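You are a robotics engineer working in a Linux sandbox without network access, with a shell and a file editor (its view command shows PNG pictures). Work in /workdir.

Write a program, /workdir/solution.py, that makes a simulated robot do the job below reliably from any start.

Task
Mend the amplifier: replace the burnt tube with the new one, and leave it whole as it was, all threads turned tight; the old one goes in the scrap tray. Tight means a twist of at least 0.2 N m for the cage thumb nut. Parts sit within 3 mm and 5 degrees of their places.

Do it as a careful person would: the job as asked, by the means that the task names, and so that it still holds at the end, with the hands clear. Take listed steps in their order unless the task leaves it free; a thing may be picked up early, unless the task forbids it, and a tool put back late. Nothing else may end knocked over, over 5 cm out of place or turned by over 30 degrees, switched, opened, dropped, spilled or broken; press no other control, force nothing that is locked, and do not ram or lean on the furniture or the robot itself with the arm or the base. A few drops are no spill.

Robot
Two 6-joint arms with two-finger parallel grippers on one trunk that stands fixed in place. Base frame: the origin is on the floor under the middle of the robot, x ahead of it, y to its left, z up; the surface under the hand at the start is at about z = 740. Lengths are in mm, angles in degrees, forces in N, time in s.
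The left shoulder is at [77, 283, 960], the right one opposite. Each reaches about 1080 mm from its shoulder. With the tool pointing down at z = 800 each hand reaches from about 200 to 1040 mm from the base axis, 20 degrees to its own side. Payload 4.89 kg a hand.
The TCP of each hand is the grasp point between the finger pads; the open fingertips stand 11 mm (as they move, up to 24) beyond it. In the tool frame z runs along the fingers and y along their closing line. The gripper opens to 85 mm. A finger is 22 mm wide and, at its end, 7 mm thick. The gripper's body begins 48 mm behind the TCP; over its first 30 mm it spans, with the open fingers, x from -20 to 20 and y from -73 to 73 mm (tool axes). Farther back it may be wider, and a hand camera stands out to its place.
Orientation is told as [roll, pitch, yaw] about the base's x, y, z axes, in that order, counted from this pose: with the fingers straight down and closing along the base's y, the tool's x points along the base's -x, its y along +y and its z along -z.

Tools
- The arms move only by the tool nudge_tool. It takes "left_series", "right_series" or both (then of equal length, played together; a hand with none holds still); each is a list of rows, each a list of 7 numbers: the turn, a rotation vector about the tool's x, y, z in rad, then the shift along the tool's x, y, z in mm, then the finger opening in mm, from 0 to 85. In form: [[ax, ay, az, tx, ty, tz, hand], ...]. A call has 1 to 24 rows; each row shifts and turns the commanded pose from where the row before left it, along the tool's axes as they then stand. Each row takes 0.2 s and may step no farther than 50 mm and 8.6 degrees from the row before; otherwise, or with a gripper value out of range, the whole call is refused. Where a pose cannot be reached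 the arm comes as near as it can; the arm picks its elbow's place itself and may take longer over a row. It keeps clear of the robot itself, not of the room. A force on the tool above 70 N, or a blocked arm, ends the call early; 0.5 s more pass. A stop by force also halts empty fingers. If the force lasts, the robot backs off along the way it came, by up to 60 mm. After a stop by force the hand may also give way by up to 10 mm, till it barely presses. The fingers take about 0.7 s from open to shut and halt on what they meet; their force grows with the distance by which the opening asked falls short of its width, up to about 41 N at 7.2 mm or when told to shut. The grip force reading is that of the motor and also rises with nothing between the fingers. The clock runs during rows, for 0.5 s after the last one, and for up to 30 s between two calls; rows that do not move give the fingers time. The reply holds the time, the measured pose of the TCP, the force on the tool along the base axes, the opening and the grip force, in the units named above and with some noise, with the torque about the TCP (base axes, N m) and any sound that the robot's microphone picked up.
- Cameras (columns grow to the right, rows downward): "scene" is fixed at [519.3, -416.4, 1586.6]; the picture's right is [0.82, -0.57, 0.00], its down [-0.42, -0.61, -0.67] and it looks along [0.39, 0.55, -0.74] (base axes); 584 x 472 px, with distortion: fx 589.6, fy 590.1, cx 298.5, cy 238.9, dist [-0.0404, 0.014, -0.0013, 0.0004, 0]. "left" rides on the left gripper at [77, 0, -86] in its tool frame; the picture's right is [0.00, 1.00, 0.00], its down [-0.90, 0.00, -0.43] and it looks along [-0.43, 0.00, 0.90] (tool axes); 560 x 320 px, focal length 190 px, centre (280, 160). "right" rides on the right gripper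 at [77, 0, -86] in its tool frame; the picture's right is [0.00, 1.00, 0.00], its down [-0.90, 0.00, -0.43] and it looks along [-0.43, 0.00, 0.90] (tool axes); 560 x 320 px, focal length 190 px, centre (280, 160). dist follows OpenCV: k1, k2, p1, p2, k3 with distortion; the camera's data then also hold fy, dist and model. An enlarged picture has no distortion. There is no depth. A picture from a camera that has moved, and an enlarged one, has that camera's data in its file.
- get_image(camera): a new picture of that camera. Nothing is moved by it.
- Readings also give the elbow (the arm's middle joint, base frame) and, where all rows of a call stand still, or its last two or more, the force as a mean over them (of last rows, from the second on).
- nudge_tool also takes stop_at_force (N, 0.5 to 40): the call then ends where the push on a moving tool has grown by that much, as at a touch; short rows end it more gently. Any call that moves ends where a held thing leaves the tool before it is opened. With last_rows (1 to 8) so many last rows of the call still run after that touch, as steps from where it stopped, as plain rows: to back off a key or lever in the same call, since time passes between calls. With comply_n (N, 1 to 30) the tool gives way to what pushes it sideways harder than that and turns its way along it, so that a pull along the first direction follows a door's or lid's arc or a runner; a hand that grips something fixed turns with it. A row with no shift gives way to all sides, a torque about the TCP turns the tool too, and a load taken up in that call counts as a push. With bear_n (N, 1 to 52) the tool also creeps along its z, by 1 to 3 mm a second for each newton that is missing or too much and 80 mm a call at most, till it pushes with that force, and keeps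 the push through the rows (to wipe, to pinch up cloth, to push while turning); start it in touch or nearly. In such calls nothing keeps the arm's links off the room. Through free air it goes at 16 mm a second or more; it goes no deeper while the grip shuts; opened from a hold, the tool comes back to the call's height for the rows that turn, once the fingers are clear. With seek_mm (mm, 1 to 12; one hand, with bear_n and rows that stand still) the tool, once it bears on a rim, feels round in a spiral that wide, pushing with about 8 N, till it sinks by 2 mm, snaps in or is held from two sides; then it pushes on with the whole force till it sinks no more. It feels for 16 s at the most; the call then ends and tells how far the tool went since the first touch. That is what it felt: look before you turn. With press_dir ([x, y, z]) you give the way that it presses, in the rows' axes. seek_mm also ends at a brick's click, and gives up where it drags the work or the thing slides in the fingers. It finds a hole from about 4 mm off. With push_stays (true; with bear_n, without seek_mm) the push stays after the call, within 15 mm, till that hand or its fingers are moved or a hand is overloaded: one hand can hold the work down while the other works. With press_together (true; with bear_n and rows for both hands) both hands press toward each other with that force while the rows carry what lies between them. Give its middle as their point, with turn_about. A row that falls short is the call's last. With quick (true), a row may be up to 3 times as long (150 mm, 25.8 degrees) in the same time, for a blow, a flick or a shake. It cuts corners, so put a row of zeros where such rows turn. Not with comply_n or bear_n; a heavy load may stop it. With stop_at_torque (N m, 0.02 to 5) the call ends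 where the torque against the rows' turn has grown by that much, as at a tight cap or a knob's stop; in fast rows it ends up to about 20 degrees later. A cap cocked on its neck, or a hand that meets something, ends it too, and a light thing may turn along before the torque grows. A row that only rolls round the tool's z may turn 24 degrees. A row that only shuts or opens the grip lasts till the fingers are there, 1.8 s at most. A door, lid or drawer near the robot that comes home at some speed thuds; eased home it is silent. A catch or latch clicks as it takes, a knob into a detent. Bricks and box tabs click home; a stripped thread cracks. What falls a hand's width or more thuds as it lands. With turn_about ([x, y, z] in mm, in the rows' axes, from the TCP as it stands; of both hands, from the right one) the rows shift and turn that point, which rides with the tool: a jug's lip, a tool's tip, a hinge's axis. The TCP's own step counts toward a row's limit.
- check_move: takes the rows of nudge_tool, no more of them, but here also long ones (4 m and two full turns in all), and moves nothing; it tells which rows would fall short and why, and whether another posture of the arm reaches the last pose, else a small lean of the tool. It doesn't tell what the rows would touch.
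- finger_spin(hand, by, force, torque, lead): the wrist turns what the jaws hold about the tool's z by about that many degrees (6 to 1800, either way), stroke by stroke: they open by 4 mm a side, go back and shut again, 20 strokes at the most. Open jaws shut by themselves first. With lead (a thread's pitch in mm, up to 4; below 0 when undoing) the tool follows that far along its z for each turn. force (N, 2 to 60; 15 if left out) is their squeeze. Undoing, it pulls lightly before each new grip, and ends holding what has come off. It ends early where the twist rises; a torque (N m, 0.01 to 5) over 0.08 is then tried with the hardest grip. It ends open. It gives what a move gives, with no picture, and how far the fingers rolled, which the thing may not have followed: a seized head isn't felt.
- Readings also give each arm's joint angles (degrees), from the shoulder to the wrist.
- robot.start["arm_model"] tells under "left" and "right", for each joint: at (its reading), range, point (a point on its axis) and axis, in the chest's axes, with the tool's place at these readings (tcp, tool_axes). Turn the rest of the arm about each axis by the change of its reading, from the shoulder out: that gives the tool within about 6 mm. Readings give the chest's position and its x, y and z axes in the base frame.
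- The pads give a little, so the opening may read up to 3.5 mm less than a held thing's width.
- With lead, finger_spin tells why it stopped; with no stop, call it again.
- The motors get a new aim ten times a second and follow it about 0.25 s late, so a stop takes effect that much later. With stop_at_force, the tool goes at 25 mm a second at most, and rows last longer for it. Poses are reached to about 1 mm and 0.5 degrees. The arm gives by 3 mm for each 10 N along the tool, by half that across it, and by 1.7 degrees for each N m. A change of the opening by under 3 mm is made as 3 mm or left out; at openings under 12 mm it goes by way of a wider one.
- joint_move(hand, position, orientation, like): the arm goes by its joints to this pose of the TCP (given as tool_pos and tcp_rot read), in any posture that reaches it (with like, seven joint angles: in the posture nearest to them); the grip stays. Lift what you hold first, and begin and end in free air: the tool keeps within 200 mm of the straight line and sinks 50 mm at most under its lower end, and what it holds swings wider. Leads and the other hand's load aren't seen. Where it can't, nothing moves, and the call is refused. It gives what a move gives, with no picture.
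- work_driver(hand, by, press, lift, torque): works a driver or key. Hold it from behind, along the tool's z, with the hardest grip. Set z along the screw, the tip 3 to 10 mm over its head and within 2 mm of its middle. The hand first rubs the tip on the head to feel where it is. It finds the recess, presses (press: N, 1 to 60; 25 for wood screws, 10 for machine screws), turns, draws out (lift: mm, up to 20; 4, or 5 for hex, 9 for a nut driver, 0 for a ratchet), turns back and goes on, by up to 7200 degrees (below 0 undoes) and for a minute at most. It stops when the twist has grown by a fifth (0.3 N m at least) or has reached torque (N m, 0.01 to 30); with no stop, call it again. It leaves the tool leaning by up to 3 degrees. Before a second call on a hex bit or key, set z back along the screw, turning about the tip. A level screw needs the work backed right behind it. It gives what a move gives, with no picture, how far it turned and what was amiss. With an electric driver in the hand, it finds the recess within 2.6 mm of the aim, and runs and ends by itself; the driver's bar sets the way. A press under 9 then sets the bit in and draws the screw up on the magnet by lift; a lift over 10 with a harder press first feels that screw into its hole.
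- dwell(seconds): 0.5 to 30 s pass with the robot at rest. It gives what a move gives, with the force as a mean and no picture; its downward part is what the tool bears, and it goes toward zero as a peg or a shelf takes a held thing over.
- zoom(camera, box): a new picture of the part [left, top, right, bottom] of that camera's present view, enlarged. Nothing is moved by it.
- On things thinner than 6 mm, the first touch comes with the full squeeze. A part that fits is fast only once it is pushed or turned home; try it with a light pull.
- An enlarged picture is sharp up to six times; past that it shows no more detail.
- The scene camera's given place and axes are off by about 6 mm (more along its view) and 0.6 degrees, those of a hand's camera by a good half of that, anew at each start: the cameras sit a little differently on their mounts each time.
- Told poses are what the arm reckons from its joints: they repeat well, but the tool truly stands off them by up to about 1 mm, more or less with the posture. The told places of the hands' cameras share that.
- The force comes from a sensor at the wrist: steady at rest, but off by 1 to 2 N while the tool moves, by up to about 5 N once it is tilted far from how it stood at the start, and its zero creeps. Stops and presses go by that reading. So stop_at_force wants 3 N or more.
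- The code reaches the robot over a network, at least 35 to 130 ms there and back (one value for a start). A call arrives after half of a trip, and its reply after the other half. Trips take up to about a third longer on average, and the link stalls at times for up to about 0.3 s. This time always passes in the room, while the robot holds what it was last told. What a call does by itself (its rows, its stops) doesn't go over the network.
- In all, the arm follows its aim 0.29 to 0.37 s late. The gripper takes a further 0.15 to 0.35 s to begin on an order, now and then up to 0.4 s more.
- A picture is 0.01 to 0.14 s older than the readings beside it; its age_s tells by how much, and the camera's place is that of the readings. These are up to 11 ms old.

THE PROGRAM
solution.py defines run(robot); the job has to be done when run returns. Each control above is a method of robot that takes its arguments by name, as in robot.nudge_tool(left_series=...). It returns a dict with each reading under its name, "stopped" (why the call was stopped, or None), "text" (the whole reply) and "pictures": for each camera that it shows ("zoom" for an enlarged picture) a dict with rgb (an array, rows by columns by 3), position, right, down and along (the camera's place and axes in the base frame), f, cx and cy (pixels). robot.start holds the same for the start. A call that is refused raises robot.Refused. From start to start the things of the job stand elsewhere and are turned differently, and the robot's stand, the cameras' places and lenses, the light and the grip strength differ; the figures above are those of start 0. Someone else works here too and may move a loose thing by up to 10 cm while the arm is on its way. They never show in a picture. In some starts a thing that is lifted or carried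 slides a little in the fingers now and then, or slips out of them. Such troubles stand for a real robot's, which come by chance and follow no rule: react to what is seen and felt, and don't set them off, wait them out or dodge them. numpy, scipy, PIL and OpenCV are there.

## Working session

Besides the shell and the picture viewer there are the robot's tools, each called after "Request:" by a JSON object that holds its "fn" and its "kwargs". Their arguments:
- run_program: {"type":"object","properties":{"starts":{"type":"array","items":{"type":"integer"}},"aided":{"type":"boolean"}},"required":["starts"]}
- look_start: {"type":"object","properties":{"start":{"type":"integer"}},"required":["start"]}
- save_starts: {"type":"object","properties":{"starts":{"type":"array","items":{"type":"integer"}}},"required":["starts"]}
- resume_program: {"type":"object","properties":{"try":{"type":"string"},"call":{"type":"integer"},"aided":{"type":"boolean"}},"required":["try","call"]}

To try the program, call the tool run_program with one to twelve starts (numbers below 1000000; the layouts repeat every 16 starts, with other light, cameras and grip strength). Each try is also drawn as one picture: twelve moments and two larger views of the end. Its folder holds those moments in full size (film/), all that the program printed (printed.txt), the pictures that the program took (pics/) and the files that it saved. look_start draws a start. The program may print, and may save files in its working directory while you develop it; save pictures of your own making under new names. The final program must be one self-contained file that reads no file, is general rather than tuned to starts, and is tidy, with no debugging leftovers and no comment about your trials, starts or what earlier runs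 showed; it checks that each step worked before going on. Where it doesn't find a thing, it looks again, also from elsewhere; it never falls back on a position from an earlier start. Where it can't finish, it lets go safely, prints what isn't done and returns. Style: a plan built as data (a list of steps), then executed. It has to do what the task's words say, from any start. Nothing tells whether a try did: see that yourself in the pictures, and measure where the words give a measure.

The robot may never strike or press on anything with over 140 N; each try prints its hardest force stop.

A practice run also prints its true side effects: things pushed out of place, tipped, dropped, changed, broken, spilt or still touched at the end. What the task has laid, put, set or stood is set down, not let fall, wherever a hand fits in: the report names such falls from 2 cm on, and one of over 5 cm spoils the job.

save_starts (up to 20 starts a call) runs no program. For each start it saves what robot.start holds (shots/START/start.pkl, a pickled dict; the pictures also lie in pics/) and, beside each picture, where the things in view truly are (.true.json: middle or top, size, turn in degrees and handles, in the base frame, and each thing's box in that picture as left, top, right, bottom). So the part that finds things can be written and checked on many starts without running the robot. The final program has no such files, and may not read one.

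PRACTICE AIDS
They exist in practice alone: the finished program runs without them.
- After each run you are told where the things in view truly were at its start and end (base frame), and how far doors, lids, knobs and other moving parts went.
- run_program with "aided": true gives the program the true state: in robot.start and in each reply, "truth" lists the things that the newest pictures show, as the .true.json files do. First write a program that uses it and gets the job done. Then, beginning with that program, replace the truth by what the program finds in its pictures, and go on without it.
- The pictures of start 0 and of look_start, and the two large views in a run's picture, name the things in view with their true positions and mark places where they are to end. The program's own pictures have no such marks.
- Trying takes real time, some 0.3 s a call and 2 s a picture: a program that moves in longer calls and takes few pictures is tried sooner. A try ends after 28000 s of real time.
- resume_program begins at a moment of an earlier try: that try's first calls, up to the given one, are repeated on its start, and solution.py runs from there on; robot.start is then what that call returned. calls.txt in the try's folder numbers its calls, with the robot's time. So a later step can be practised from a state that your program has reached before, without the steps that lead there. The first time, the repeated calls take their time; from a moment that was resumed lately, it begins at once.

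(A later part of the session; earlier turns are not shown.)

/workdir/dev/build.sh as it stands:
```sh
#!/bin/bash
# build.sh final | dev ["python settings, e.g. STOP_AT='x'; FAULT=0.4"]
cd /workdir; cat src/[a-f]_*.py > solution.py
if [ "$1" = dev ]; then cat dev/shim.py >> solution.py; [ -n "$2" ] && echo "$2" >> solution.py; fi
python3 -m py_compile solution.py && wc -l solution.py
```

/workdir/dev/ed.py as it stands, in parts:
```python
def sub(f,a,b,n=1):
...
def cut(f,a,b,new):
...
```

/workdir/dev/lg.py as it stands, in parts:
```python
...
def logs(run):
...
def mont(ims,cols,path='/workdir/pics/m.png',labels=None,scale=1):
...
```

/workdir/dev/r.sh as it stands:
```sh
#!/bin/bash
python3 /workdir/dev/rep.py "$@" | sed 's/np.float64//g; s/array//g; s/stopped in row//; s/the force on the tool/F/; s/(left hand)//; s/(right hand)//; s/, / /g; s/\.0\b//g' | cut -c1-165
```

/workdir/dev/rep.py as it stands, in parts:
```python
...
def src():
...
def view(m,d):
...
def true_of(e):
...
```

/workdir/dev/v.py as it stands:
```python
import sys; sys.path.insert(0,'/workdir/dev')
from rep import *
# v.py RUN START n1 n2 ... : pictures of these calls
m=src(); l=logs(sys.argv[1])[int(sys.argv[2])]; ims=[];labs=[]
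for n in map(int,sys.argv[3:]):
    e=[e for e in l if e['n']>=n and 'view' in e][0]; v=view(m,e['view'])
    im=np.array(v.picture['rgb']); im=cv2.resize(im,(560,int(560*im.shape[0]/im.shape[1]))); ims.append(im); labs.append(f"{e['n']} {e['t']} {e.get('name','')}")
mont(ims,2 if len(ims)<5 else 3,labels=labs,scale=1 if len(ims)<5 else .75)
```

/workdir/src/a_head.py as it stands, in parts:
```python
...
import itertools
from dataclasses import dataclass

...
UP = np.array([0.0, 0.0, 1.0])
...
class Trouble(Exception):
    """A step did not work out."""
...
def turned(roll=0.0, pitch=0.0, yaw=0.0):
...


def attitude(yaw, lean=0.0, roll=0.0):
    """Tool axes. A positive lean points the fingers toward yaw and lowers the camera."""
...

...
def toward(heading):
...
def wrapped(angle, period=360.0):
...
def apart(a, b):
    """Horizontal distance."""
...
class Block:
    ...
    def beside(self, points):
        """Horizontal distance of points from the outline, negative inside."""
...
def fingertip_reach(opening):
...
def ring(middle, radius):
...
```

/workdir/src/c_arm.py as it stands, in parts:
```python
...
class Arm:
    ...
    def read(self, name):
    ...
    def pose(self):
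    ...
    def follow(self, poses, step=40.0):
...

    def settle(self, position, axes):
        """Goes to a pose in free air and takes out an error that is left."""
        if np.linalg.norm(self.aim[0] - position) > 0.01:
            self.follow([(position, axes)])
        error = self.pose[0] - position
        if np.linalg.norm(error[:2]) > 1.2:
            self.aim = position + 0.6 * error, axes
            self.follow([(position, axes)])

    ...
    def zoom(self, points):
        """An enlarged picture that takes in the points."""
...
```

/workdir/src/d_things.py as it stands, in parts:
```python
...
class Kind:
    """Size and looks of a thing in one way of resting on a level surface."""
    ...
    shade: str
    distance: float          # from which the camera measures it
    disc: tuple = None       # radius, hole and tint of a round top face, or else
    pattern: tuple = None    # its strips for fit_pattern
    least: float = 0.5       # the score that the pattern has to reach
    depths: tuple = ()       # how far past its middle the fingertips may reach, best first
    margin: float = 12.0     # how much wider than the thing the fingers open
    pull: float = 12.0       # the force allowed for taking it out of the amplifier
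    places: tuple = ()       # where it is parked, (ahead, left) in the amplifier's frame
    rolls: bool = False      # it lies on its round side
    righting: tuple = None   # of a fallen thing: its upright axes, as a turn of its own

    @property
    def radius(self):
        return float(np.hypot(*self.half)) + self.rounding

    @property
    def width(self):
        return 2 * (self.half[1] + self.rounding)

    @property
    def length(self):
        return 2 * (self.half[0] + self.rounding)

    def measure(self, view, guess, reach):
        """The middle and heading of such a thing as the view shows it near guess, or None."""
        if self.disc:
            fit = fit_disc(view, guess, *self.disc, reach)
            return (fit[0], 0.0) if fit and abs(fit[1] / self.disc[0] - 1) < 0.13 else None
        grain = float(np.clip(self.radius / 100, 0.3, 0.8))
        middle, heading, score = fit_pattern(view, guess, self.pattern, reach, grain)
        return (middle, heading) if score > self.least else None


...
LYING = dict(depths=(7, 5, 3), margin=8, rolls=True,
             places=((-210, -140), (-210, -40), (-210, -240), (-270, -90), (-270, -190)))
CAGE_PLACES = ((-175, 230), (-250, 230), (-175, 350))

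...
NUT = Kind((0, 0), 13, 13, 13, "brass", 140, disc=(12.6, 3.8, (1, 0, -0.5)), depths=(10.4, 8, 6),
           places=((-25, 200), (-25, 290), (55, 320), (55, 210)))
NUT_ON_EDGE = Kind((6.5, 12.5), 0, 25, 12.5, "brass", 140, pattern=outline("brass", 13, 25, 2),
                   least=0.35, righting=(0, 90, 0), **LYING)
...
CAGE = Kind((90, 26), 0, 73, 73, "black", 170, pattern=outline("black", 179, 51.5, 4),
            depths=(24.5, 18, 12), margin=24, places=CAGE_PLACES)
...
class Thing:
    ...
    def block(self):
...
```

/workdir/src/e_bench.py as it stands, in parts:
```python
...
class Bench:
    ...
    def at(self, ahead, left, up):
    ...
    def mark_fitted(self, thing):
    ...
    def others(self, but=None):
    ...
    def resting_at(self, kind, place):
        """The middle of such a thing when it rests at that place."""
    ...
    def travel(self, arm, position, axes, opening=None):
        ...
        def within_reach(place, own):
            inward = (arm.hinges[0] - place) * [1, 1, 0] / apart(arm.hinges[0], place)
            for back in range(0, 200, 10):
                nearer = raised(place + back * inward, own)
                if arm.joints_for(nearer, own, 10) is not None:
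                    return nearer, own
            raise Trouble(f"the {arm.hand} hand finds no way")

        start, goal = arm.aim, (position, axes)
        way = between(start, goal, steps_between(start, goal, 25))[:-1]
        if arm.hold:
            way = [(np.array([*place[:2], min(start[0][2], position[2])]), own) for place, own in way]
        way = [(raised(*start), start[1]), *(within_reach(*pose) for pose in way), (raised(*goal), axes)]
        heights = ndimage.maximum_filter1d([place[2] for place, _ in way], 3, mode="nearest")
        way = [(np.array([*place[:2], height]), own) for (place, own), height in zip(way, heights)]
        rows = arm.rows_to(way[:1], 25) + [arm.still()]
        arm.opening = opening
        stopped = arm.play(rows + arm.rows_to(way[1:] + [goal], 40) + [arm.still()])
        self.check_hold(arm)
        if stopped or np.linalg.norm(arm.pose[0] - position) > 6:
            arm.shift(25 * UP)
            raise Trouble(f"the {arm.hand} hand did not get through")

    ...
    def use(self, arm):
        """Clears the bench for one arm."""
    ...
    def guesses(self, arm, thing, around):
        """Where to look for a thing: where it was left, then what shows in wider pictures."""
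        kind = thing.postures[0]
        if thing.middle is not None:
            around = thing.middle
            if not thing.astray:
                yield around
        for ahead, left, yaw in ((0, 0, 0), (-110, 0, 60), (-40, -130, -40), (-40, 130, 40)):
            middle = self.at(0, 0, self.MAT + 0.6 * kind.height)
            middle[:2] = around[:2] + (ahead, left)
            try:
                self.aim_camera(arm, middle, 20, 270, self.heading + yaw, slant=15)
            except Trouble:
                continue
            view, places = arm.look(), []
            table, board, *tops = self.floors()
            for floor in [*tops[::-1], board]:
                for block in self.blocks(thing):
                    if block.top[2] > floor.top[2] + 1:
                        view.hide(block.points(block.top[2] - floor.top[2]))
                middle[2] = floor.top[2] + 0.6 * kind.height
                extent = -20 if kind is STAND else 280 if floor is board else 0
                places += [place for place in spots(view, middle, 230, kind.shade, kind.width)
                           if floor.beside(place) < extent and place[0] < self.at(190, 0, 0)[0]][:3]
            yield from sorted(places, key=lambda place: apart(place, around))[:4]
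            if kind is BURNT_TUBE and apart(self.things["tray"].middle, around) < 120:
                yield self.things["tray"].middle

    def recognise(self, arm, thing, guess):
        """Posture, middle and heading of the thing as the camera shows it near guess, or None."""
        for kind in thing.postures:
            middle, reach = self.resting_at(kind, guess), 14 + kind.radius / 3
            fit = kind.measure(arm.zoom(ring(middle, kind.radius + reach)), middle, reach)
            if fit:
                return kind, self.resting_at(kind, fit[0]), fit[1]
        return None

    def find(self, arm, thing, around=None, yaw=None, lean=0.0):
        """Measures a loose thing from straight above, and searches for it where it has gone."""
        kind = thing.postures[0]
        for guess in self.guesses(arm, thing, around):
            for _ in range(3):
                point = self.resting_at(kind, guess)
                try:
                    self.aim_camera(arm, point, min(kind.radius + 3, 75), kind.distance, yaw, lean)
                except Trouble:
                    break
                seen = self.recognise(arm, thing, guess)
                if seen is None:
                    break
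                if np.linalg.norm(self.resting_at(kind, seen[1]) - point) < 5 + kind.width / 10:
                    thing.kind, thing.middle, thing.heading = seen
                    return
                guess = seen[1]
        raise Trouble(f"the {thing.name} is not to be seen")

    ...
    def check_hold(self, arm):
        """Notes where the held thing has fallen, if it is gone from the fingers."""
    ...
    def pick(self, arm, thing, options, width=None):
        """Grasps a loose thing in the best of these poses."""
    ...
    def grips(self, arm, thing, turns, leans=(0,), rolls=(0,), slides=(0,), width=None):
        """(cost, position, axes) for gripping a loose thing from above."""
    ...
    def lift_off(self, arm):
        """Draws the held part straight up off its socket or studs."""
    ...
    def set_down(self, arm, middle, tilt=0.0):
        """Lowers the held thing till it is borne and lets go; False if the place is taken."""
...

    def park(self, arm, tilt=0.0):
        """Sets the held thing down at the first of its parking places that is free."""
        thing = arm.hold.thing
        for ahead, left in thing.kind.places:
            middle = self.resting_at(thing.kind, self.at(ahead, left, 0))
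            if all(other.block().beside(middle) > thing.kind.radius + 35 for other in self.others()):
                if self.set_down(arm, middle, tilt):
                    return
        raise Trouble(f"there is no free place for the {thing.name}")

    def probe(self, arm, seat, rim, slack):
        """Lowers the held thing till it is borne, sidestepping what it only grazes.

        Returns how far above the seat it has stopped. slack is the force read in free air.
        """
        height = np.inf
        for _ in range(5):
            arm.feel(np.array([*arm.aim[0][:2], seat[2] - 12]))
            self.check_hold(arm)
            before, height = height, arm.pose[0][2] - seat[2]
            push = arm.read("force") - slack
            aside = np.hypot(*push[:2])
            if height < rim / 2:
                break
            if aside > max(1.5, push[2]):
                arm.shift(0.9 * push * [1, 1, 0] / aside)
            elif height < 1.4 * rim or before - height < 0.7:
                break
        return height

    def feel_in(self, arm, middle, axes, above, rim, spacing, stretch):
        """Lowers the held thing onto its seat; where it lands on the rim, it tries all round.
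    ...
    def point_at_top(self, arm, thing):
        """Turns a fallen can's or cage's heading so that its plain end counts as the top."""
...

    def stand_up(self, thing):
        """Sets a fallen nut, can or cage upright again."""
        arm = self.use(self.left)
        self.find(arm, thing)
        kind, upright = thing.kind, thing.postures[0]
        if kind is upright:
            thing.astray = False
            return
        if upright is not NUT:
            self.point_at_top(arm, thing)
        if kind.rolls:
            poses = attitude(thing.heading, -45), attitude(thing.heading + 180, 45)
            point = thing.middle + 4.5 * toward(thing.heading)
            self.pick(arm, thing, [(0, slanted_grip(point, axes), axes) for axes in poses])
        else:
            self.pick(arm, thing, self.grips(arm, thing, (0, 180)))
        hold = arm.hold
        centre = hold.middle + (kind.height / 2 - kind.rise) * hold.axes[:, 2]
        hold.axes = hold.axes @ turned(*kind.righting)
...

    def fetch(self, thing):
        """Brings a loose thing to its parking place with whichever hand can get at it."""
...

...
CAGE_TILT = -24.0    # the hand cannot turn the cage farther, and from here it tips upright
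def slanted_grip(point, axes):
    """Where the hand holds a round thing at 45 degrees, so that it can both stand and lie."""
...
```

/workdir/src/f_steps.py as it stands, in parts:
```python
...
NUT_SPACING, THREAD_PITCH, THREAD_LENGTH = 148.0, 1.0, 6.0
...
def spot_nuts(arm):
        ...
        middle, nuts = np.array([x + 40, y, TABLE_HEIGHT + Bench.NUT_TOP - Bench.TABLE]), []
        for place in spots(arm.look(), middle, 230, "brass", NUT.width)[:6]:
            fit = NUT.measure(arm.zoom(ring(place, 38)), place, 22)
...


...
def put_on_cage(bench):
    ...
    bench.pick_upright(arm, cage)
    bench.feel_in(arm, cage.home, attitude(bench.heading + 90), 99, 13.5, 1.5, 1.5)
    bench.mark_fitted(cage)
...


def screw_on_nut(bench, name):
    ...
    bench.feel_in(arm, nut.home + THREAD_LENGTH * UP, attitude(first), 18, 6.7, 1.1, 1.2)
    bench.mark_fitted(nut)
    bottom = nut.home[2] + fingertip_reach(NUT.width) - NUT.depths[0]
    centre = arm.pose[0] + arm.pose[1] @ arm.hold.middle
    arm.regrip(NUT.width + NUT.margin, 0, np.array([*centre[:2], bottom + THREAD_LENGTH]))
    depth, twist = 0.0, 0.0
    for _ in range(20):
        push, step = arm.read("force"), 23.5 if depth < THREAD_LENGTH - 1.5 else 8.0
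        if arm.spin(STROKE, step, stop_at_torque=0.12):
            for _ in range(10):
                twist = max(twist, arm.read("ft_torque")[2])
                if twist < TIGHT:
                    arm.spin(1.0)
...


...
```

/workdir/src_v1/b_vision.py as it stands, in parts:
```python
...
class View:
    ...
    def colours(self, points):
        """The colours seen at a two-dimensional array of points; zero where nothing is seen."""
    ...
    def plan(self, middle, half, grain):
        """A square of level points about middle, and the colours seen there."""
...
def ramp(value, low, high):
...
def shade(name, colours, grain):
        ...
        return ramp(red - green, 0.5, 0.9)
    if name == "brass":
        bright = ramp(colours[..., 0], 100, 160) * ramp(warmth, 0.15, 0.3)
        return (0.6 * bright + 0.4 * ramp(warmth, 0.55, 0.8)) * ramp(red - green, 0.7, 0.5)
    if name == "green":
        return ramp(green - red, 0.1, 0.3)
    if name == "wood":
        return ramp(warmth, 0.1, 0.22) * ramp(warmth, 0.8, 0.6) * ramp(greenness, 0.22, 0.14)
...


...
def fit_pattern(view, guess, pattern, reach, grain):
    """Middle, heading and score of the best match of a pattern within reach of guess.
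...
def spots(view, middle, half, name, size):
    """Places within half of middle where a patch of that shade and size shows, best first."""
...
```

```bash
cd /workdir; python3 - <<'EOF'
import sys; sys.path.insert(0,'/workdir/dev')
from rep import *
m=src(); l=logs('017')[2]
for e in l:
    if e['t']=='trouble': print(e['n'],e['text'],'/'.join(e['where']))
    if e['t']=='measure' and e['name'].startswith('NUT') and e['out'] and e['n']>60: print('   ',e['n'],e['name'],e['out'][0].round(),true_of(e) and true_of(e).get('tilt'))
print(sorted({e['n'] for e in l if e['t']=='spots' and e['args'][2]=='brass'}))
EOF
```

```text
106 the right nut has slipped from the fingers undo_nut/park/set_down/travel/check_hold
    110 NUT [837. 294. 763.] 90
115 the fingers missed the right nut gather/fetch/pick_anyhow/pick/grasp
127 the right nut is not to be seen gather/fetch/find
    147 NUT_ON_EDGE [836. 293. 763.] 90
    184 NUT_ON_EDGE [661.  -1. 752.] 90
313 the cage has slipped from the fingers put_on_cage/feel_in/travel/check_hold
327 the cage has slipped from the fingers gather/fetch/park/set_down/travel/check_hold
340 the right hand finds no room to get there gather/fetch/park/set_down/choose
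    479 NUT [845. 339. 763.] 0
    506 NUT [846. 429. 763.] 180
568 the right nut does not come tight on the cage screw_on_nut
579 the left hand did not get through screw_on_nut/undo_nut/park/set_down/travel
590 the right nut is not to be seen gather/fetch/find
    596 NUT [823. 336. 763.] 180
    605 NUT [843. 340. 763.] 180
665 the right nut does not come tight on the cage screw_on_nut
675 the left hand did not get through screw_on_nut/undo_nut/park/set_down/travel
686 the right nut is not to be seen gather/fetch/find
    692 NUT [825. 335. 763.] 180
    702 NUT [843. 339. 763.] 180
764 the right nut does not come tight on the cage screw_on_nut
774 the left hand did not get through screw_on_nut/undo_nut/park/set_down/travel
[3, 108, 119, 121, 130, 144, 158, 170, 181, 587, 594, 683, 690]
```

```bash
cd /workdir; python3 dev/v.py 017 2 108 110 119 147 158 184 506 587 596; dev/r.sh 017 2 506 520 | cut -c1-130; dev/r.sh 017 2 562 580 | cut -c1-150
```

```text
   measure NUT [846.5 429.3 763.4] -> [([845.95 429.37 763.38]) (12.31)] ok ([846 430 757] 66 180)
507 1065.8 l [8] [844.7 429.3 813.3] [-0.2 0.2 90.4] F [-0.6 0.3 0.3] T 0 w 38.4  
508 1066.9 l [2] [845 429.4 812.2] [-0.2 0.2 90.4] F [-0.2 -0.4 0.5] T 0.01 w 38.4  
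509 1069.4 l [9 5] [845.3 429.8 776.9] [-0.2 0.2 90.4] F [-0.5 -0.1 0.6] T 0 w 38.4  
510 1070.7 l [1] [845 429.7 776.4] [-0.2 0.2 90.4] F [0.2 -0.3 1.2] T 0.02 w 24  
511 1075.8 l [22] [869.2 65.9 922.6] [-0.1 0.1 138.4] F [0 -0.2 0] T 0 w 24  
512 1076.9 l [2] [867.5 65.5 923.3] [-0.1 0 138.4] F [-0.4 0.1 0.2] T -0.01 w 24  
513 1079.3 l [8 4] [867.5 65.8 898.1] [-0.1 0.1 138.4] F [0.6 -0.2 1.1] T 0 w 24  8 : F changed  
514 1082.2 l [4] [867.6 65.8 904.8] [-0.1 0.1 138.4] F [0.3 -0.7 1.5] T -0.02 w 24  
515 1085.5 l [13 0.12] [867.4 65.8 904.8] [0 -0.2 -161.9] F [-0.1 -0.3 0.4] T -0.01 w 24  
516 1090.8 l [16] [867.6 66.1 904.2] [0 0 138.1] F [-0.2 -0.8 0] T -0.01 w 25.7  
517 1094.2 l [13 0.12] [867.5 65.8 904.2] [0.2 0.1 -162.1] F [-0.4 -0.1 0.7] T 0.01 w 25.7  
518 1099.5 l [16] [867.2 65.6 903.3] [-0.1 0.1 138.1] F [-0.3 -0.4 0.7] T -0.01 w 25.7  
519 1102.8 l [13 0.12] [867.2 65.7 903.3] [-0.2 -0.1 -162.2] F [-0.6 -0.3 0.4] T -0.01 w 25.7  
520 1107.9 l [16] [867.5 65.5 902.6] [0 0 138.1] F [-0.8 -0.2 1.2] T 0 w 24  
562 1304.2 l [16] [867.8 65 898.9] [0.1 0 140.6] F [-0.2 -0.9 0.5] T -0.01 w 24  
563 1309.7 l [24 0.12] [867.7 65.3 898.9] [0.2 0 -48.9] F [-0.6 -0.8 0.3] T -0.01 w 24  
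564 1313.2 l [14 0.12] [867.7 65.3 898.9] [0.1 0.1 -159.4] F [0.4 -0.1 -0.1] T 0 w 24  
565 1318.5 l [16] [867.9 65 899.1] [0 -0.1 140.8] F [-0.6 -1.7 0.4] T 0 w 25.7  
566 1324 l [24 0.12] [867.8 65.3 899.1] [0.2 0.2 -48.7] F [-2.5 1.2 0.2] T -0.02 w 25.7  
567 1327.5 l [14 0.12] [867.9 65.2 899.1] [0 0.1 -159.2] F [-0.6 -0.9 0.4] T -0.02 w 25.7  
568 1332.6 l [16] [867.9 64.9 899.1] [0.1 -0.1 140.9] F [0.1 -1.4 -0.3] T 0 w 25.7  
   TROUBLE the right nut does not come tight on the cage screw_on_nut
569 1333.9 l [1] [867.9 64.9 899.1] [0.1 -0.1 140.9] F [-0.6 -1.1 -0.2] T 0 w 37.6  
570 1339.5 l [24] [867.8 64.5 921.8] [-0.2 0.1 -24.1] F [0.2 -0.7 -0.4] T -0.02 w 37.6  
571 1344.2 l [20] [867.8 64 934.6] [0 -0.1 -159.1] F [0.2 -1.1 0] T -0.02 w 37.6  
572 1345.3 l [2] [867.5 65.7 935.7] [0 -0.1 -159] F [0.4 -1.2 0] T -0.02 w 37.6  
573 1347.8 l [9 5] [867 65.5 898.9] [0 -0.1 -159] F [-0.6 -1.2 0.3] T 0.01 w 37.6  
574 1349.1 l [1] [867 65.6 899] [0 -0.1 -159] F [-0.5 -0.4 0.6] T 0.02 w 25.7  
575 1352.4 l [13] [867.3 65.4 898.9] [0.2 -0.1 141.2] F [0.6 -1.3 0.4] T 0 w 25.7  
576 1353.7 l [3] [867.4 65.2 902.8] [0.2 -0.1 141.1] F [0.2 -1.2 -0.9] T -0.02 w 25.7  
577 1356.1 l [8 12] [866.7 65.5 935.1] [0.2 -0.1 141.1] F [0.4 -1.1 -0.6] T -0.03 w 25.7  
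578 1360.4 l [18] [827 338.3 813.1] [0 0 144.2] F [0.4 -1.5 -0.2] T 0.02 w 25.7  
579 1361.5 l [2] [827.3 338.2 838.2] [0 0 144.2] F [-0.4 -0.8 -0.4] T -0.02 w 25.7  
   TROUBLE the left hand did not get through screw_on_nut/undo_nut/park/set_down/travel
580 1363.2 l [5] [827.1 338.3 813.9] [0 0 144.2] F [-0.1 -0.9 0.5] T 0.01 w 25.7  
```

View /workdir/pics/m.png

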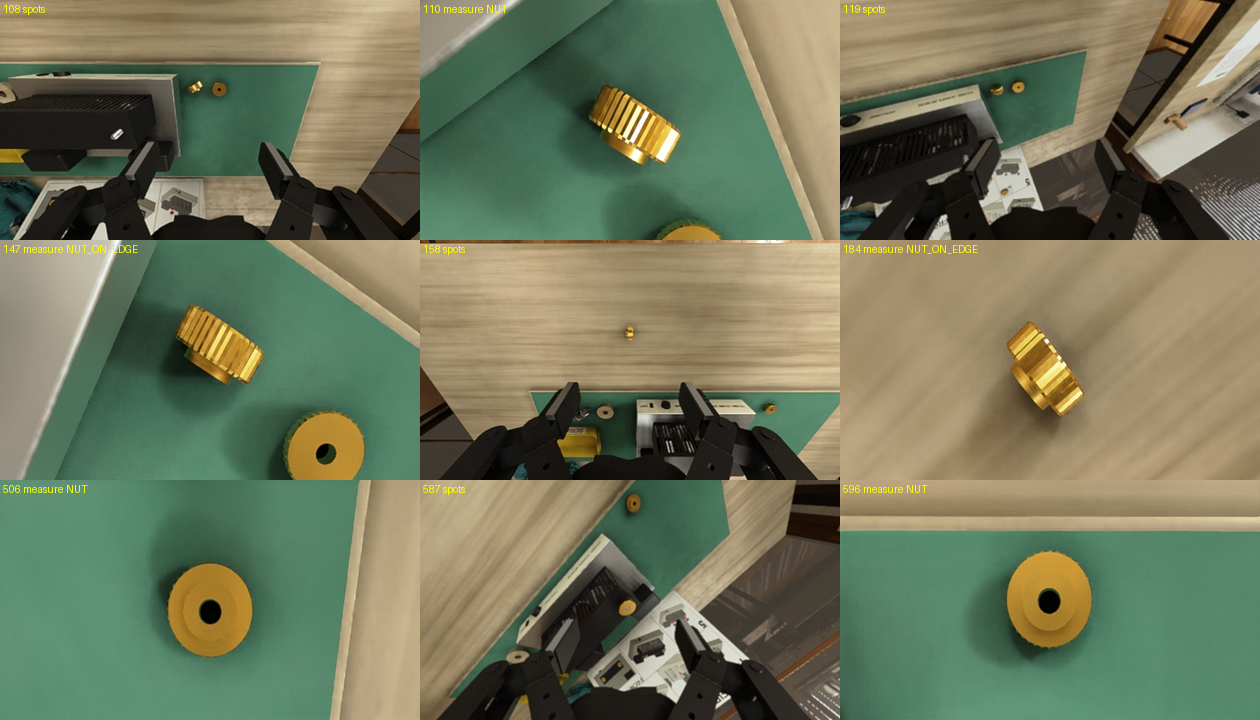

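```bash
cd /workdir; python3 - <<'EOF'
import sys; sys.path.insert(0,'/workdir/dev')
from rep import *
m=src(); W=[]; H=[]; wood=[]
for run in ('015','016','017'):
  for k,l in logs(run).items():
    for i,e in enumerate(l):
        if e['t']=='measure' and e['name'] in ('NUT','left nut','right nut') and e['out']:
            v=view(m,e['view']); c=e['out'][0]; pts=m.ring(c,9)[None]; col=np.median(v.colours(pts)[0],axis=0)
            d=v.position-c; sl=np.degrees(np.arccos(d[2]/np.linalg.norm(d)))
            W.append((np.log((col[0]+6)/(col[2]+6)),np.log((col[0]+6)/(col[1]+6)),col[0],sl,c[2]>850,k))
        if e['t']=='spots' and e['n']<5:
            v=view(m,e['view']); col=v.plan(np.array([650,150,740.]),100,3)[1].reshape(-1,3); col=col[col[:,0]>0]
            wood.append(np.percentile(np.log((col[:,0]+6)/(col[:,2]+6)),[1,50,99]))
    if run=='017':
        c=[e for e in l if e['t']=='call' and 'pos' in e]
        for a,b in zip(c,c[1:]):
            if a['stopped'] and 'stop_at_force' in a['args'] and 890<a['pos'][2]<915 and b['args'].get('left_series')==4 and a['w']<27: H.append(a['pos'][2])
W=np.array(W); np.set_printoptions(precision=2,suppress=True)
for name,s in (('loose',W[:,4]==0),('fitted top',(W[:,4]==1)&(W[:,3]<15)),('fitted slant',(W[:,4]==1)&(W[:,3]>15))):
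    print(name,s.sum()); print(np.percentile(W[s,:3],[0,2,10,50,90,100],axis=0).T)
print(np.min(wood,0),np.max(wood,0)); print(sorted(H))
EOF
```

```text
loose 64
[[  0.31   0.32   1.22   1.27   1.31   1.32]
 [  0.13   0.13   0.29   0.31   0.32   0.34]
 [105.1  107.09 138.68 162.15 184.49 200.58]]
fitted top 89
[[  1.19   1.22   1.25   1.3    1.39   1.45]
 [  0.3    0.3    0.31   0.32   0.35   0.37]
 [106.8  115.41 138.3  161.11 185.79 197.5 ]]
fitted slant 216
[[ -0.14  -0.08   0.03   1.15   1.42   1.58]
 [ -0.07  -0.03   0.01   0.29   0.38   0.42]
 [113.81 120.13 131.5  191.45 258.56 305.18]]
[0.22 0.37 0.45] [0.37 0.44 0.53]
[898.1, 899.0, 899.4, 902.7, 903.8, 903.9, 904.1, 904.2, 904.4, 904.5, 904.6, 904.6, 904.6, 904.8, 904.9, 904.9, 905.0, 905.0, 905.0, 905.1, 905.2, 905.5, 905.6, 905.9]
```

```bash
cd /workdir; python3 - <<'EOF'
import sys; sys.path.insert(0,'/workdir/dev')
from rep import *
m=src(); ims=[];labs=[]
for run in ('015','016','017'):
  for k,l in logs(run).items():
    for i,e in enumerate(l):
        if e['t']=='measure' and e['name'] in ('NUT','left nut','right nut') and e['out'] and e['out'][0][2]<850:
            v=view(m,e['view']); c=e['out'][0]; pts=m.ring(c,9)[None]; col=np.median(v.colours(pts)[0],axis=0)
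            if np.log((col[0]+6)/(col[2]+6))<1: print(run,k,e['n'],c,e['raw'],true_of(e)); ims.append(cv2.resize(v.picture['rgb'],(400,230))); labs.append((run,k))
# fallen things
for k,l in logs('017').items():
    for e in l:
        if e['t']=='slip':
            tr=[x for x in l if x['t']=='trouble' and x['n']>=e['n']][0]; c=[x for x in l if x['t']=='call' and 'pos' in x and x['n']<e['n']][-1]
            nm='cage thumb nut' if 'nut' in tr['text'] else 'black tube cage'
            t=min([t for t in e['truth'] if t['name']==nm] or [dict(centre=[0,0,0],tilt=None)],key=lambda t:m.apart(t['centre'],c['pos']))
            print(k,tr['text'][:14],c['pos'],t['centre'],t['tilt'],c['stopped'][:40],c['extra'])
mont(ims,3,labels=labs)
EOF
dev/r.sh 017 4 | grep -v "^[0-9]" | grep -v "^       " | sed -n '/tighten the left/,$p' | cut -c1-140 | head -40
```

```text
016 1 413 [ 747.57139212 -170.13893556  752.59508038] (array([ 747.57139212, -170.13893556,  752.59508038]), np.float64(12.905799653004294)) {'name': 'cage thumb nut', 'centre': [869.0, 66.0, 879.0], 'size': [26.0, 26.0, 13.0], 'yaw': 153.0, 'tilt': 0, 'foot_top_z': [873.0, 886.0]}
016 1 419 [ 747.55531452 -173.6483775   752.59508038] (array([ 747.55531452, -173.6483775 ,  752.59508038]), np.float64(12.708953969842497)) {'name': 'cage thumb nut', 'centre': [869.0, 66.0, 879.0], 'size': [26.0, 26.0, 13.0], 'yaw': 153.0, 'tilt': 0, 'foot_top_z': [873.0, 886.0]}
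016 12 606 [999.05731329 538.11064555 752.88565392] (array([999.05731329, 538.11064555, 752.88565392]), np.float64(13.238753662601205)) {'name': 'cage thumb nut', 'centre': [846.0, 429.0, 757.0], 'size': [26.0, 26.0, 13.0], 'yaw': 42.0, 'tilt': 0, 'foot_top_z': [751.0, 764.0]}
017 2 110 [836.72060753 294.09002241 763.38024756] (array([836.72060753, 294.09002241, 763.38024756]), np.float64(11.768803932587364)) {'name': 'cage thumb nut', 'centre': [842.0, 295.0, 763.0], 'size': [26.0, 26.0, 13.0], 'yaw': 120.0, 'tilt': 90, 'foot_top_z': [746.0, 780.0]}
2 the right nut  [851.6, 322.0, 843.4] [845.0, 339.0, 757.0] 0 stopped in row 15 (left hand): the held  ['heard: thud']
2 the cage has s [831.6, 186.6, 967.9] [667.0, 214.0, 766.0] 90 stopped in row 24 (left hand): the held  []
2 the cage has s [672.2, 241.6, 816.0] [703.0, 217.0, 766.0] 90 stopped in row 8 (left hand): the held t []
4 the left nut h [855.9, 280.8, 897.3] [857.0, 306.0, 757.0] 0 stopped in row 9 (left hand): the held t []
4 the left nut h [845.0, 341.0, 811.7] [845.0, 339.0, 757.0] 0 stopped in row 7 (left hand): the held t []
22 the cage has s [766.9, 275.3, 866.0] [752.0, 316.0, 776.0] 0 stopped in row 9 (left hand): the held t []
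22 the cage has s [771.7, 267.6, 881.0] [744.0, 315.0, 776.0] 0 stopped in row 10 (left hand): the held  []
23 the right nut  [847.8, 380.6, 797.6] [844.0, 429.0, 757.0] 0 stopped in row 5 (left hand): the held t []
30 the right nut  [855.9, 385.2, 872.3] [853.0, 428.0, 757.0] 0 stopped in row 10 (left hand): the held  []
== tighten the left nut 534.7
   measure NUT [844.  340.6 763.1] -> [([843.89 340.86 763.11]) (12.43)] ok ([844 341 757] 153 0)
   SLIP
   TROUBLE the left nut has slipped from the fingers screw_on_nut/feel_in/travel/check_hold
   spots brass [([900.  51.]) ([777. 124.]) ([768. 427.]) ([892. 420.])]
   spots brass [([835. 402.]) ([846. 301.]) ([954. 486.]) ([781.  55.])]
   spots brass [([859. 306.]) ([780.  51.]) ([789. 510.]) ([736. 510.])]
   measure NUT [859.1 306.  763.1] -> [([856.94 306.03 763.11]) (12.41)] ok ([857 306 757] 168 0)
   SLIP
   TROUBLE the left nut has slipped from the fingers gather/fetch/park/set_down/travel/check_hold
   spots brass [([864.  29.]) ([937. 317.]) ([826. 395.]) ([846.  49.])]
   spots brass [([826. 392.]) ([826. 319.]) ([1035.  356.]) ([771. 173.])]
   spots brass [([847. 340.]) ([778. 164.]) ([778.  85.])]
   measure NUT [778.  164.  752.1] -> None NONE ([845 339 757] 155 0)
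   measure NUT_ON_EDGE [778.  164.  751.6] -> [([767.52 179.63 751.61]) (-138.5) (0.14)] NONE ([845 339 757] 155 0)
   measure NUT [778.   84.5 752.1] -> None NONE ([845 339 757] 155 0)
   measure NUT_ON_EDGE [778.   84.5 751.6] -> [([759.72 101.03 751.61]) (-174) (0.16)] NONE ([845 339 757] 155 0)
   TROUBLE the left nut is not to be seen gather/fetch/find
   spots brass [([773. 174.]) ([757. 452.]) ([854. 450.]) ([754. 489.])]
   spots brass [([835. 413.]) ([835. 339.]) ([734. 543.]) ([913. 507.])]
   spots brass [([847. 339.]) ([947. 545.]) ([722. 570.]) ([971. 570.])]
   measure NUT [846.5 339.  763.1] -> [([844.9  339.2  763.11]) (12.44)] ok ([845 339 757] 155 0)
   measure NUT [845.9 339.8 763.1] -> [([845.88 339.43 763.11]) (12.42)] ok ([846 339 757] -149 0)
== tighten the right nut 724.8
   measure NUT [844.8 429.2 763.1] -> [([845.27 428.77 763.11]) (12.44)] ok ([845 429 757] 89 0)
== withdraw the hands 849.8
```

View /workdir/pics/m.png

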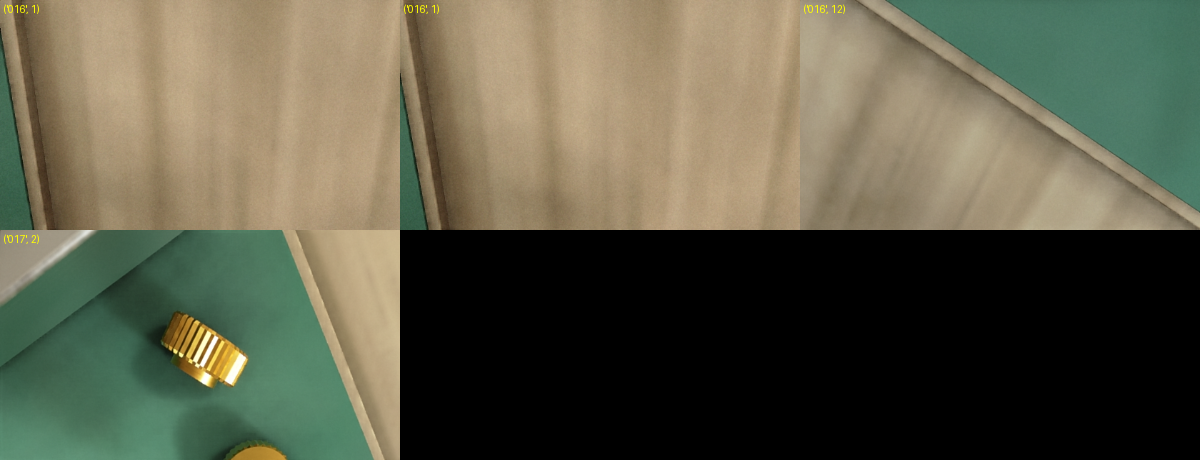

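```bash
cd /workdir; cat > /tmp/e.py <<'EOF'
import sys; sys.path.insert(0,'/workdir/dev')
from ed import *
# vision
sub('b_vision.py','''    if name == "brass":
        bright = ramp(colours[..., 0], 100, 160) * ramp(warmth, 0.15, 0.3)
        return (0.6 * bright + 0.4 * ramp(warmth, 0.55, 0.8)) * ramp(red - green, 0.7, 0.5)
    if name == "green":
        return ramp(green - red, 0.1, 0.3)
''','''    if name == "brass":
        return ramp(warmth, 0.6, 0.85) * ramp(red - green, 0.7, 0.5)
    if name == "shiny brass":
        bright = ramp(colours[..., 0], 100, 160) * ramp(warmth, 0.15, 0.3)
        return (0.6 * bright + 0.4 * ramp(warmth, 0.55, 0.8)) * ramp(red - green, 0.7, 0.5)
''')
sub('f_steps.py','230, "brass", NUT.width','230, "shiny brass", NUT.width')
cut('d_things.py','NUT_ON_EDGE = ','CAN = ','''NUT_ON_EDGE = Kind((6.5, 12.5), 0, 25, 12.5, "brass", 140, righting=(0, 90, 0), **LYING, pattern=(
    ("brass", 0.8, -2, 6, 0, 12), ("brass", -0.5, 7.5, 11, 0, 12),               # head
    ("brass", 0.2, -6, -3, 0, 6), ("brass", -0.5, -7, -3.5, 8, 13),              # collar
    ("brass", -0.5, -11, -7.5, 0, 8), ("brass", -0.3, -2, 6, 14, 17)))
''')
# arm
sub('c_arm.py','''    def settle(self, position, axes):''','''    def has_drifted(self):
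        """In free air: goes on from the measured pose, if the commanded one has left it."""
        position, axes = self.pose
        off = np.linalg.norm(position - self.aim[0]), np.linalg.norm(axes - self.aim[1])
        drifted = (off[0] > 2.5 or off[1] > 0.02) and np.linalg.norm(self.read("force")) < 10
        if drifted:
            self.aim = position, axes
        return drifted

    def settle(self, position, axes):''')
sub('e_bench.py','''        start, goal = arm.aim, (position, axes)
''','''        arm.has_drifted()
        start, goal = arm.aim, (position, axes)
''')
sub('e_bench.py','''        self.check_hold(arm)
        if stopped or np''','''        if not stopped and arm.has_drifted():
            stopped = arm.follow([goal])
        self.check_hold(arm)
        if stopped or np''')
# search
sub('e_bench.py','''            around = thing.middle
            if not thing.astray:
                yield around
''','''            around = thing.middle
            yield around
''')
sub('e_bench.py','''                places += [place for place in spots(view, middle, 230, kind.shade, kind.width)
''','''                places += [place for place in spots(view, middle, 230, kind.shade, kind.patch)
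''')
sub('d_things.py','''    def measure(self''','''    @property
    def patch(self):
        """The size of the blob that it makes in a wide picture."""
        return max(self.width, self.length - 60)

    def measure(self''')
cut('e_bench.py','    def recognise','    def find','''    def recognise(self, arm, thing, guess):
        """Posture, middle and heading of the thing as the camera shows it near guess, or None."""
        upright = thing.postures[0]
        reach = 12 + upright.radius / 2
        twins = [other for other in self.others(thing) if other.postures == thing.postures]
        view = arm.zoom(np.vstack([ring(self.resting_at(kind, guess), kind.radius + reach)
                                   for kind in thing.postures]))
        for kind in thing.postures[::-1]:
            fit = kind.measure(view, self.resting_at(kind, guess), reach)
            if fit and all(apart(twin.middle, fit[0]) > 12 for twin in twins):
                heading = fit[1]
                if kind is CAGE:    # its ends look alike, and it is to go back as it was
                    heading = thing.heading + wrapped(heading - thing.heading, 180)
                return kind, self.resting_at(kind, fit[0]), heading
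        return None

''')
# parking
cut('e_bench.py','    def park','    def probe','''    def park(self, arm, tilt=0.0):
        """Sets the held thing down at the first parking place that is free and within reach."""
        thing = arm.hold.thing
        for ahead, left in thing.kind.places + SHARED_PLACES:
            middle = self.resting_at(thing.kind, self.at(ahead, left, 0))
            if all(other.block().beside(middle) > thing.kind.radius + 35 for other in self.others()):
                with suppress(NoRoom):
                    if self.set_down(arm, middle, tilt):
                        return
        raise Trouble(f"there is no free place for the {thing.name}")

''')
sub('a_head.py','from dataclasses','from contextlib import suppress\nfrom dataclasses')
cut('d_things.py','LYING = ','CAGE_PLACES','''LYING = dict(depths=(7, 5, 3), margin=8, rolls=True)
SHARED_PLACES = ((-210, -140), (-210, -40), (-210, -240), (-270, -90), (-270, -190))
''')
sub('d_things.py',"where it is parked, (ahead, left) in the amplifier's frame","its own parking places, (ahead, left) in the amplifier's frame")
# righting
cut('e_bench.py','    def stand_up','    def fetch','''    def pick_slanted(self, arm, thing, point):
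        """Grasps a round thing so that it can be set down with its heading turned upward."""
        poses = attitude(thing.heading, -45), attitude(thing.heading + 180, 45)
        self.pick(arm, thing, [(0, slanted_grip(point, axes), axes) for axes in poses])

    def tip(self, arm, turn, posture):
        """Parks the held thing in another posture, whose axes are that turn of its own."""
        hold, thing = arm.hold, arm.hold.thing
        centre = hold.middle + (thing.kind.height / 2 - thing.kind.rise) * hold.axes[:, 2]
        hold.axes, thing.kind = hold.axes @ turned(*turn), posture
        hold.middle = centre + (posture.rise - posture.height / 2) * hold.axes[:, 2]
        self.park(arm, CAGE_TILT if posture is CAGE else 0.0)

    def stand_up(self, thing):
        """Sets a fallen nut, can or cage upright again."""
        arm = self.use(self.left)
        self.find(arm, thing)
        kind, upright = thing.kind, thing.postures[0]
        if kind is upright:
            thing.astray = False
            return
        if upright is not NUT:
            self.point_at_top(arm, thing)
        if kind.rolls:
            self.pick_slanted(arm, thing, thing.middle + 4.5 * toward(thing.heading))
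        else:
            self.pick(arm, thing, self.grips(arm, thing, (0, 180)))
        self.tip(arm, kind.righting, upright)

    def lay_on_edge(self, arm, nut):
        """Tips a nut that lies upside down, so that it can be stood up the right way."""
        self.find(arm, nut)
        nut.heading = self.heading + 90
        self.pick_slanted(arm, nut, nut.middle - 2 * UP)
        self.tip(arm, NUT_ON_EDGE.righting, NUT_ON_EDGE)

''')
sub('f_steps.py','''    bench.feel_in(arm, cage.home, attitude(bench.heading + 90), 99, 13.5, 1.5, 1.5)''',
'''    axes = turned(yaw=bench.heading + 90) @ arm.hold.axes.T
    bench.feel_in(arm, cage.home, axes, 99, 13.5, 1.5, 1.5)''')
sub('f_steps.py','''    bench.mark_fitted(nut)
    bottom = nut.home[2] + fingertip_reach(NUT.width) - NUT.depths[0]
    centre = arm.pose[0] + arm.pose[1] @ arm.hold.middle
''','''    centre = arm.pose[0] + arm.pose[1] @ arm.hold.middle
    if centre[2] < nut.home[2] + THREAD_LENGTH / 3:    # it has dropped past the thread
        bench.lift_off(arm)
        bench.park(arm)
        bench.lay_on_edge(arm, nut)
        raise Trouble(f"the {name} was upside down")
    bench.mark_fitted(nut)
    bottom = nut.home[2] + fingertip_reach(NUT.width) - NUT.depths[0]
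''')
EOF
python3 /tmp/e.py; dev/build.sh dev; python3 - <<'EOF'
import sys; sys.path.insert(0,'/workdir/dev')
from rep import *
m=src()
L=logs('017')
for e in L[2]:
    if e['t']=='measure' and e['name']=='NUT' and e['n'] in (110,147,184,479,506,596):
        v=view(m,e['view']); g=e['guess']-[0,0,.5]; r=m.fit_pattern(v,g,m.NUT_ON_EDGE.pattern,18,.3); t=true_of(e); print(e['n'],r[0].round(1),r[1],round(r[2],2),t['centre'],t['yaw'],t['tilt'])
sc=[]
for k,l in L.items():
    for e in l:
        if e['t']=='measure' and e['name']=='NUT' and e['out'] and e['guess'][2]<800 and k!=2:
            sc.append(m.fit_pattern(view(m,e['view']),e['guess']-[0,0,.5],m.NUT_ON_EDGE.pattern,18,.3)[2])
print('upright as edge',np.round(sorted(sc)[-5:],2))
for k in (2,4,22,23,30):
    for e in L[k]:
        if e['t']=='spots' and e['n']>60 and e['args'][2] in('brass','black') and e['args'][0][2]<800:
            v=view(m,e['view']); nm=e['args'][2]; o=m.spots(v,e['args'][0],230,nm,26 if nm=='brass' else 120)
            T=[t['centre'] for t in e['truth'] if t['name']==('cage thumb nut' if nm=='brass' else 'black tube cage')]
            print(k,e['n'],nm,[round(min(m.apart(p,t) for t in T)) if T else '?' for p in o[:4]],end=' | ')
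EOF
```

```text
1483 solution.py
110 [842.  294.4 762.9] -149.0 0.74 [842.0, 295.0, 763.0] 120.0 90
479 [839.3 340.7 762.9] -21.0 0.44 [845.0, 339.0, 757.0] 153.0 0
506 [840.8 432.3 762.9] -32.0 0.43 [846.0, 430.0, 757.0] 66.0 180
596 [829.  337.4 762.9] -165.5 0.44 [823.0, 337.0, 757.0] 179.0 180
upright as edge [0.45 0.45 0.45 0.45 0.45]
2 108 brass [4] | 2 119 brass [2] | 2 121 brass [4] | 2 130 brass [2] | 2 144 brass [2, 340, 376] | 2 158 brass [2] | 2 170 brass [219, 193, 159, 226] | 2 181 brass [2, 182, 358, 294] | 2 315 black [42] | 2 331 black [10] | 2 346 black [3] | 2 354 black [25, 262] | 2 373 black [3] | 2 587 brass [0] | 2 594 brass [0] | 2 683 brass [1] | 2 690 brass [0] | 4 214 brass [1] | 4 226 brass [2] | 4 235 brass [2] | 22 203 black [16] | 22 214 black [21] | 22 225 black [474, 44] | 22 250 black [13] | 22 259 black [473, 42] | 22 268 black [20] | 22 276 black [8] | 22 287 black [302, 473, 73] | 22 292 black [12] | 22 300 black [27] | 22 308 black [9] | 22 319 black [473, 53] | 22 327 black [13] | 22 337 black [21] | 22 345 black [473, 73, 402] | 22 351 black [20] | 22 359 black [9] | 22 371 black [49, 473, 349] | 22 376 black [12] | 22 384 black [20] | 22 392 black [11] | 22 403 black [473, 55] | 22 411 black [13] | 23 243 brass [1] | 30 248 brass [1] | 
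```

```bash
cd /workdir; sed -i 's/("brass", -0.5, 7.5, 11, 0, 12), /("brass", -0.8, 7.5, 11, 0, 12), /' src/d_things.py; python3 - <<'EOF'
import sys; sys.path.insert(0,'/workdir/dev')
from rep import *
m=src()
L=logs('017')
for e in L[2]:
    if e['t']=='measure' and e['name'].startswith('NUT') and e['out'] and e['n']>60:
        v=view(m,e['view']); g=e['guess']-[0,0,.5]; r=m.fit_pattern(v,g,m.NUT_ON_EDGE.pattern,18,.3); t=true_of(e); print(e['n'],r[0].round(1),r[1],round(r[2],2),t['centre'],t['yaw'],t['tilt'])
EOF
dev/build.sh dev "FAULT=0.4; FAULT_ROWS=(1,18)"
```

```text
110 [842.  294.4 762.9] -149.0 0.74 [842.0, 295.0, 763.0] 120.0 90
147 [836.5 293.2 762.4] -180.0 0.95 [837.0, 293.0, 763.0] 89.0 90
184 [660.5  -1.8 751.4] 89.0 0.84 [660.0, -1.0, 752.0] 0.0 90
479 [838.4 339.5 762.9] -18.5 0.17 [845.0, 339.0, 757.0] 153.0 0
506 [839.6 430.8 762.9] -23.0 0.17 [846.0, 430.0, 757.0] 66.0 180
596 [829.6 336.2 762.9] -169.5 0.18 [823.0, 337.0, 757.0] 179.0 180
605 [838.7 345.  762.9] -60.5 0.16 [843.0, 340.0, 757.0] -151.0 180
692 [830.1 331.1 762.9] 154.0 0.19 [825.0, 336.0, 757.0] 2.0 180
702 [836.8 341.4 762.9] -17.0 0.16 [843.0, 339.0, 757.0] -149.0 180
1484 solution.py
```

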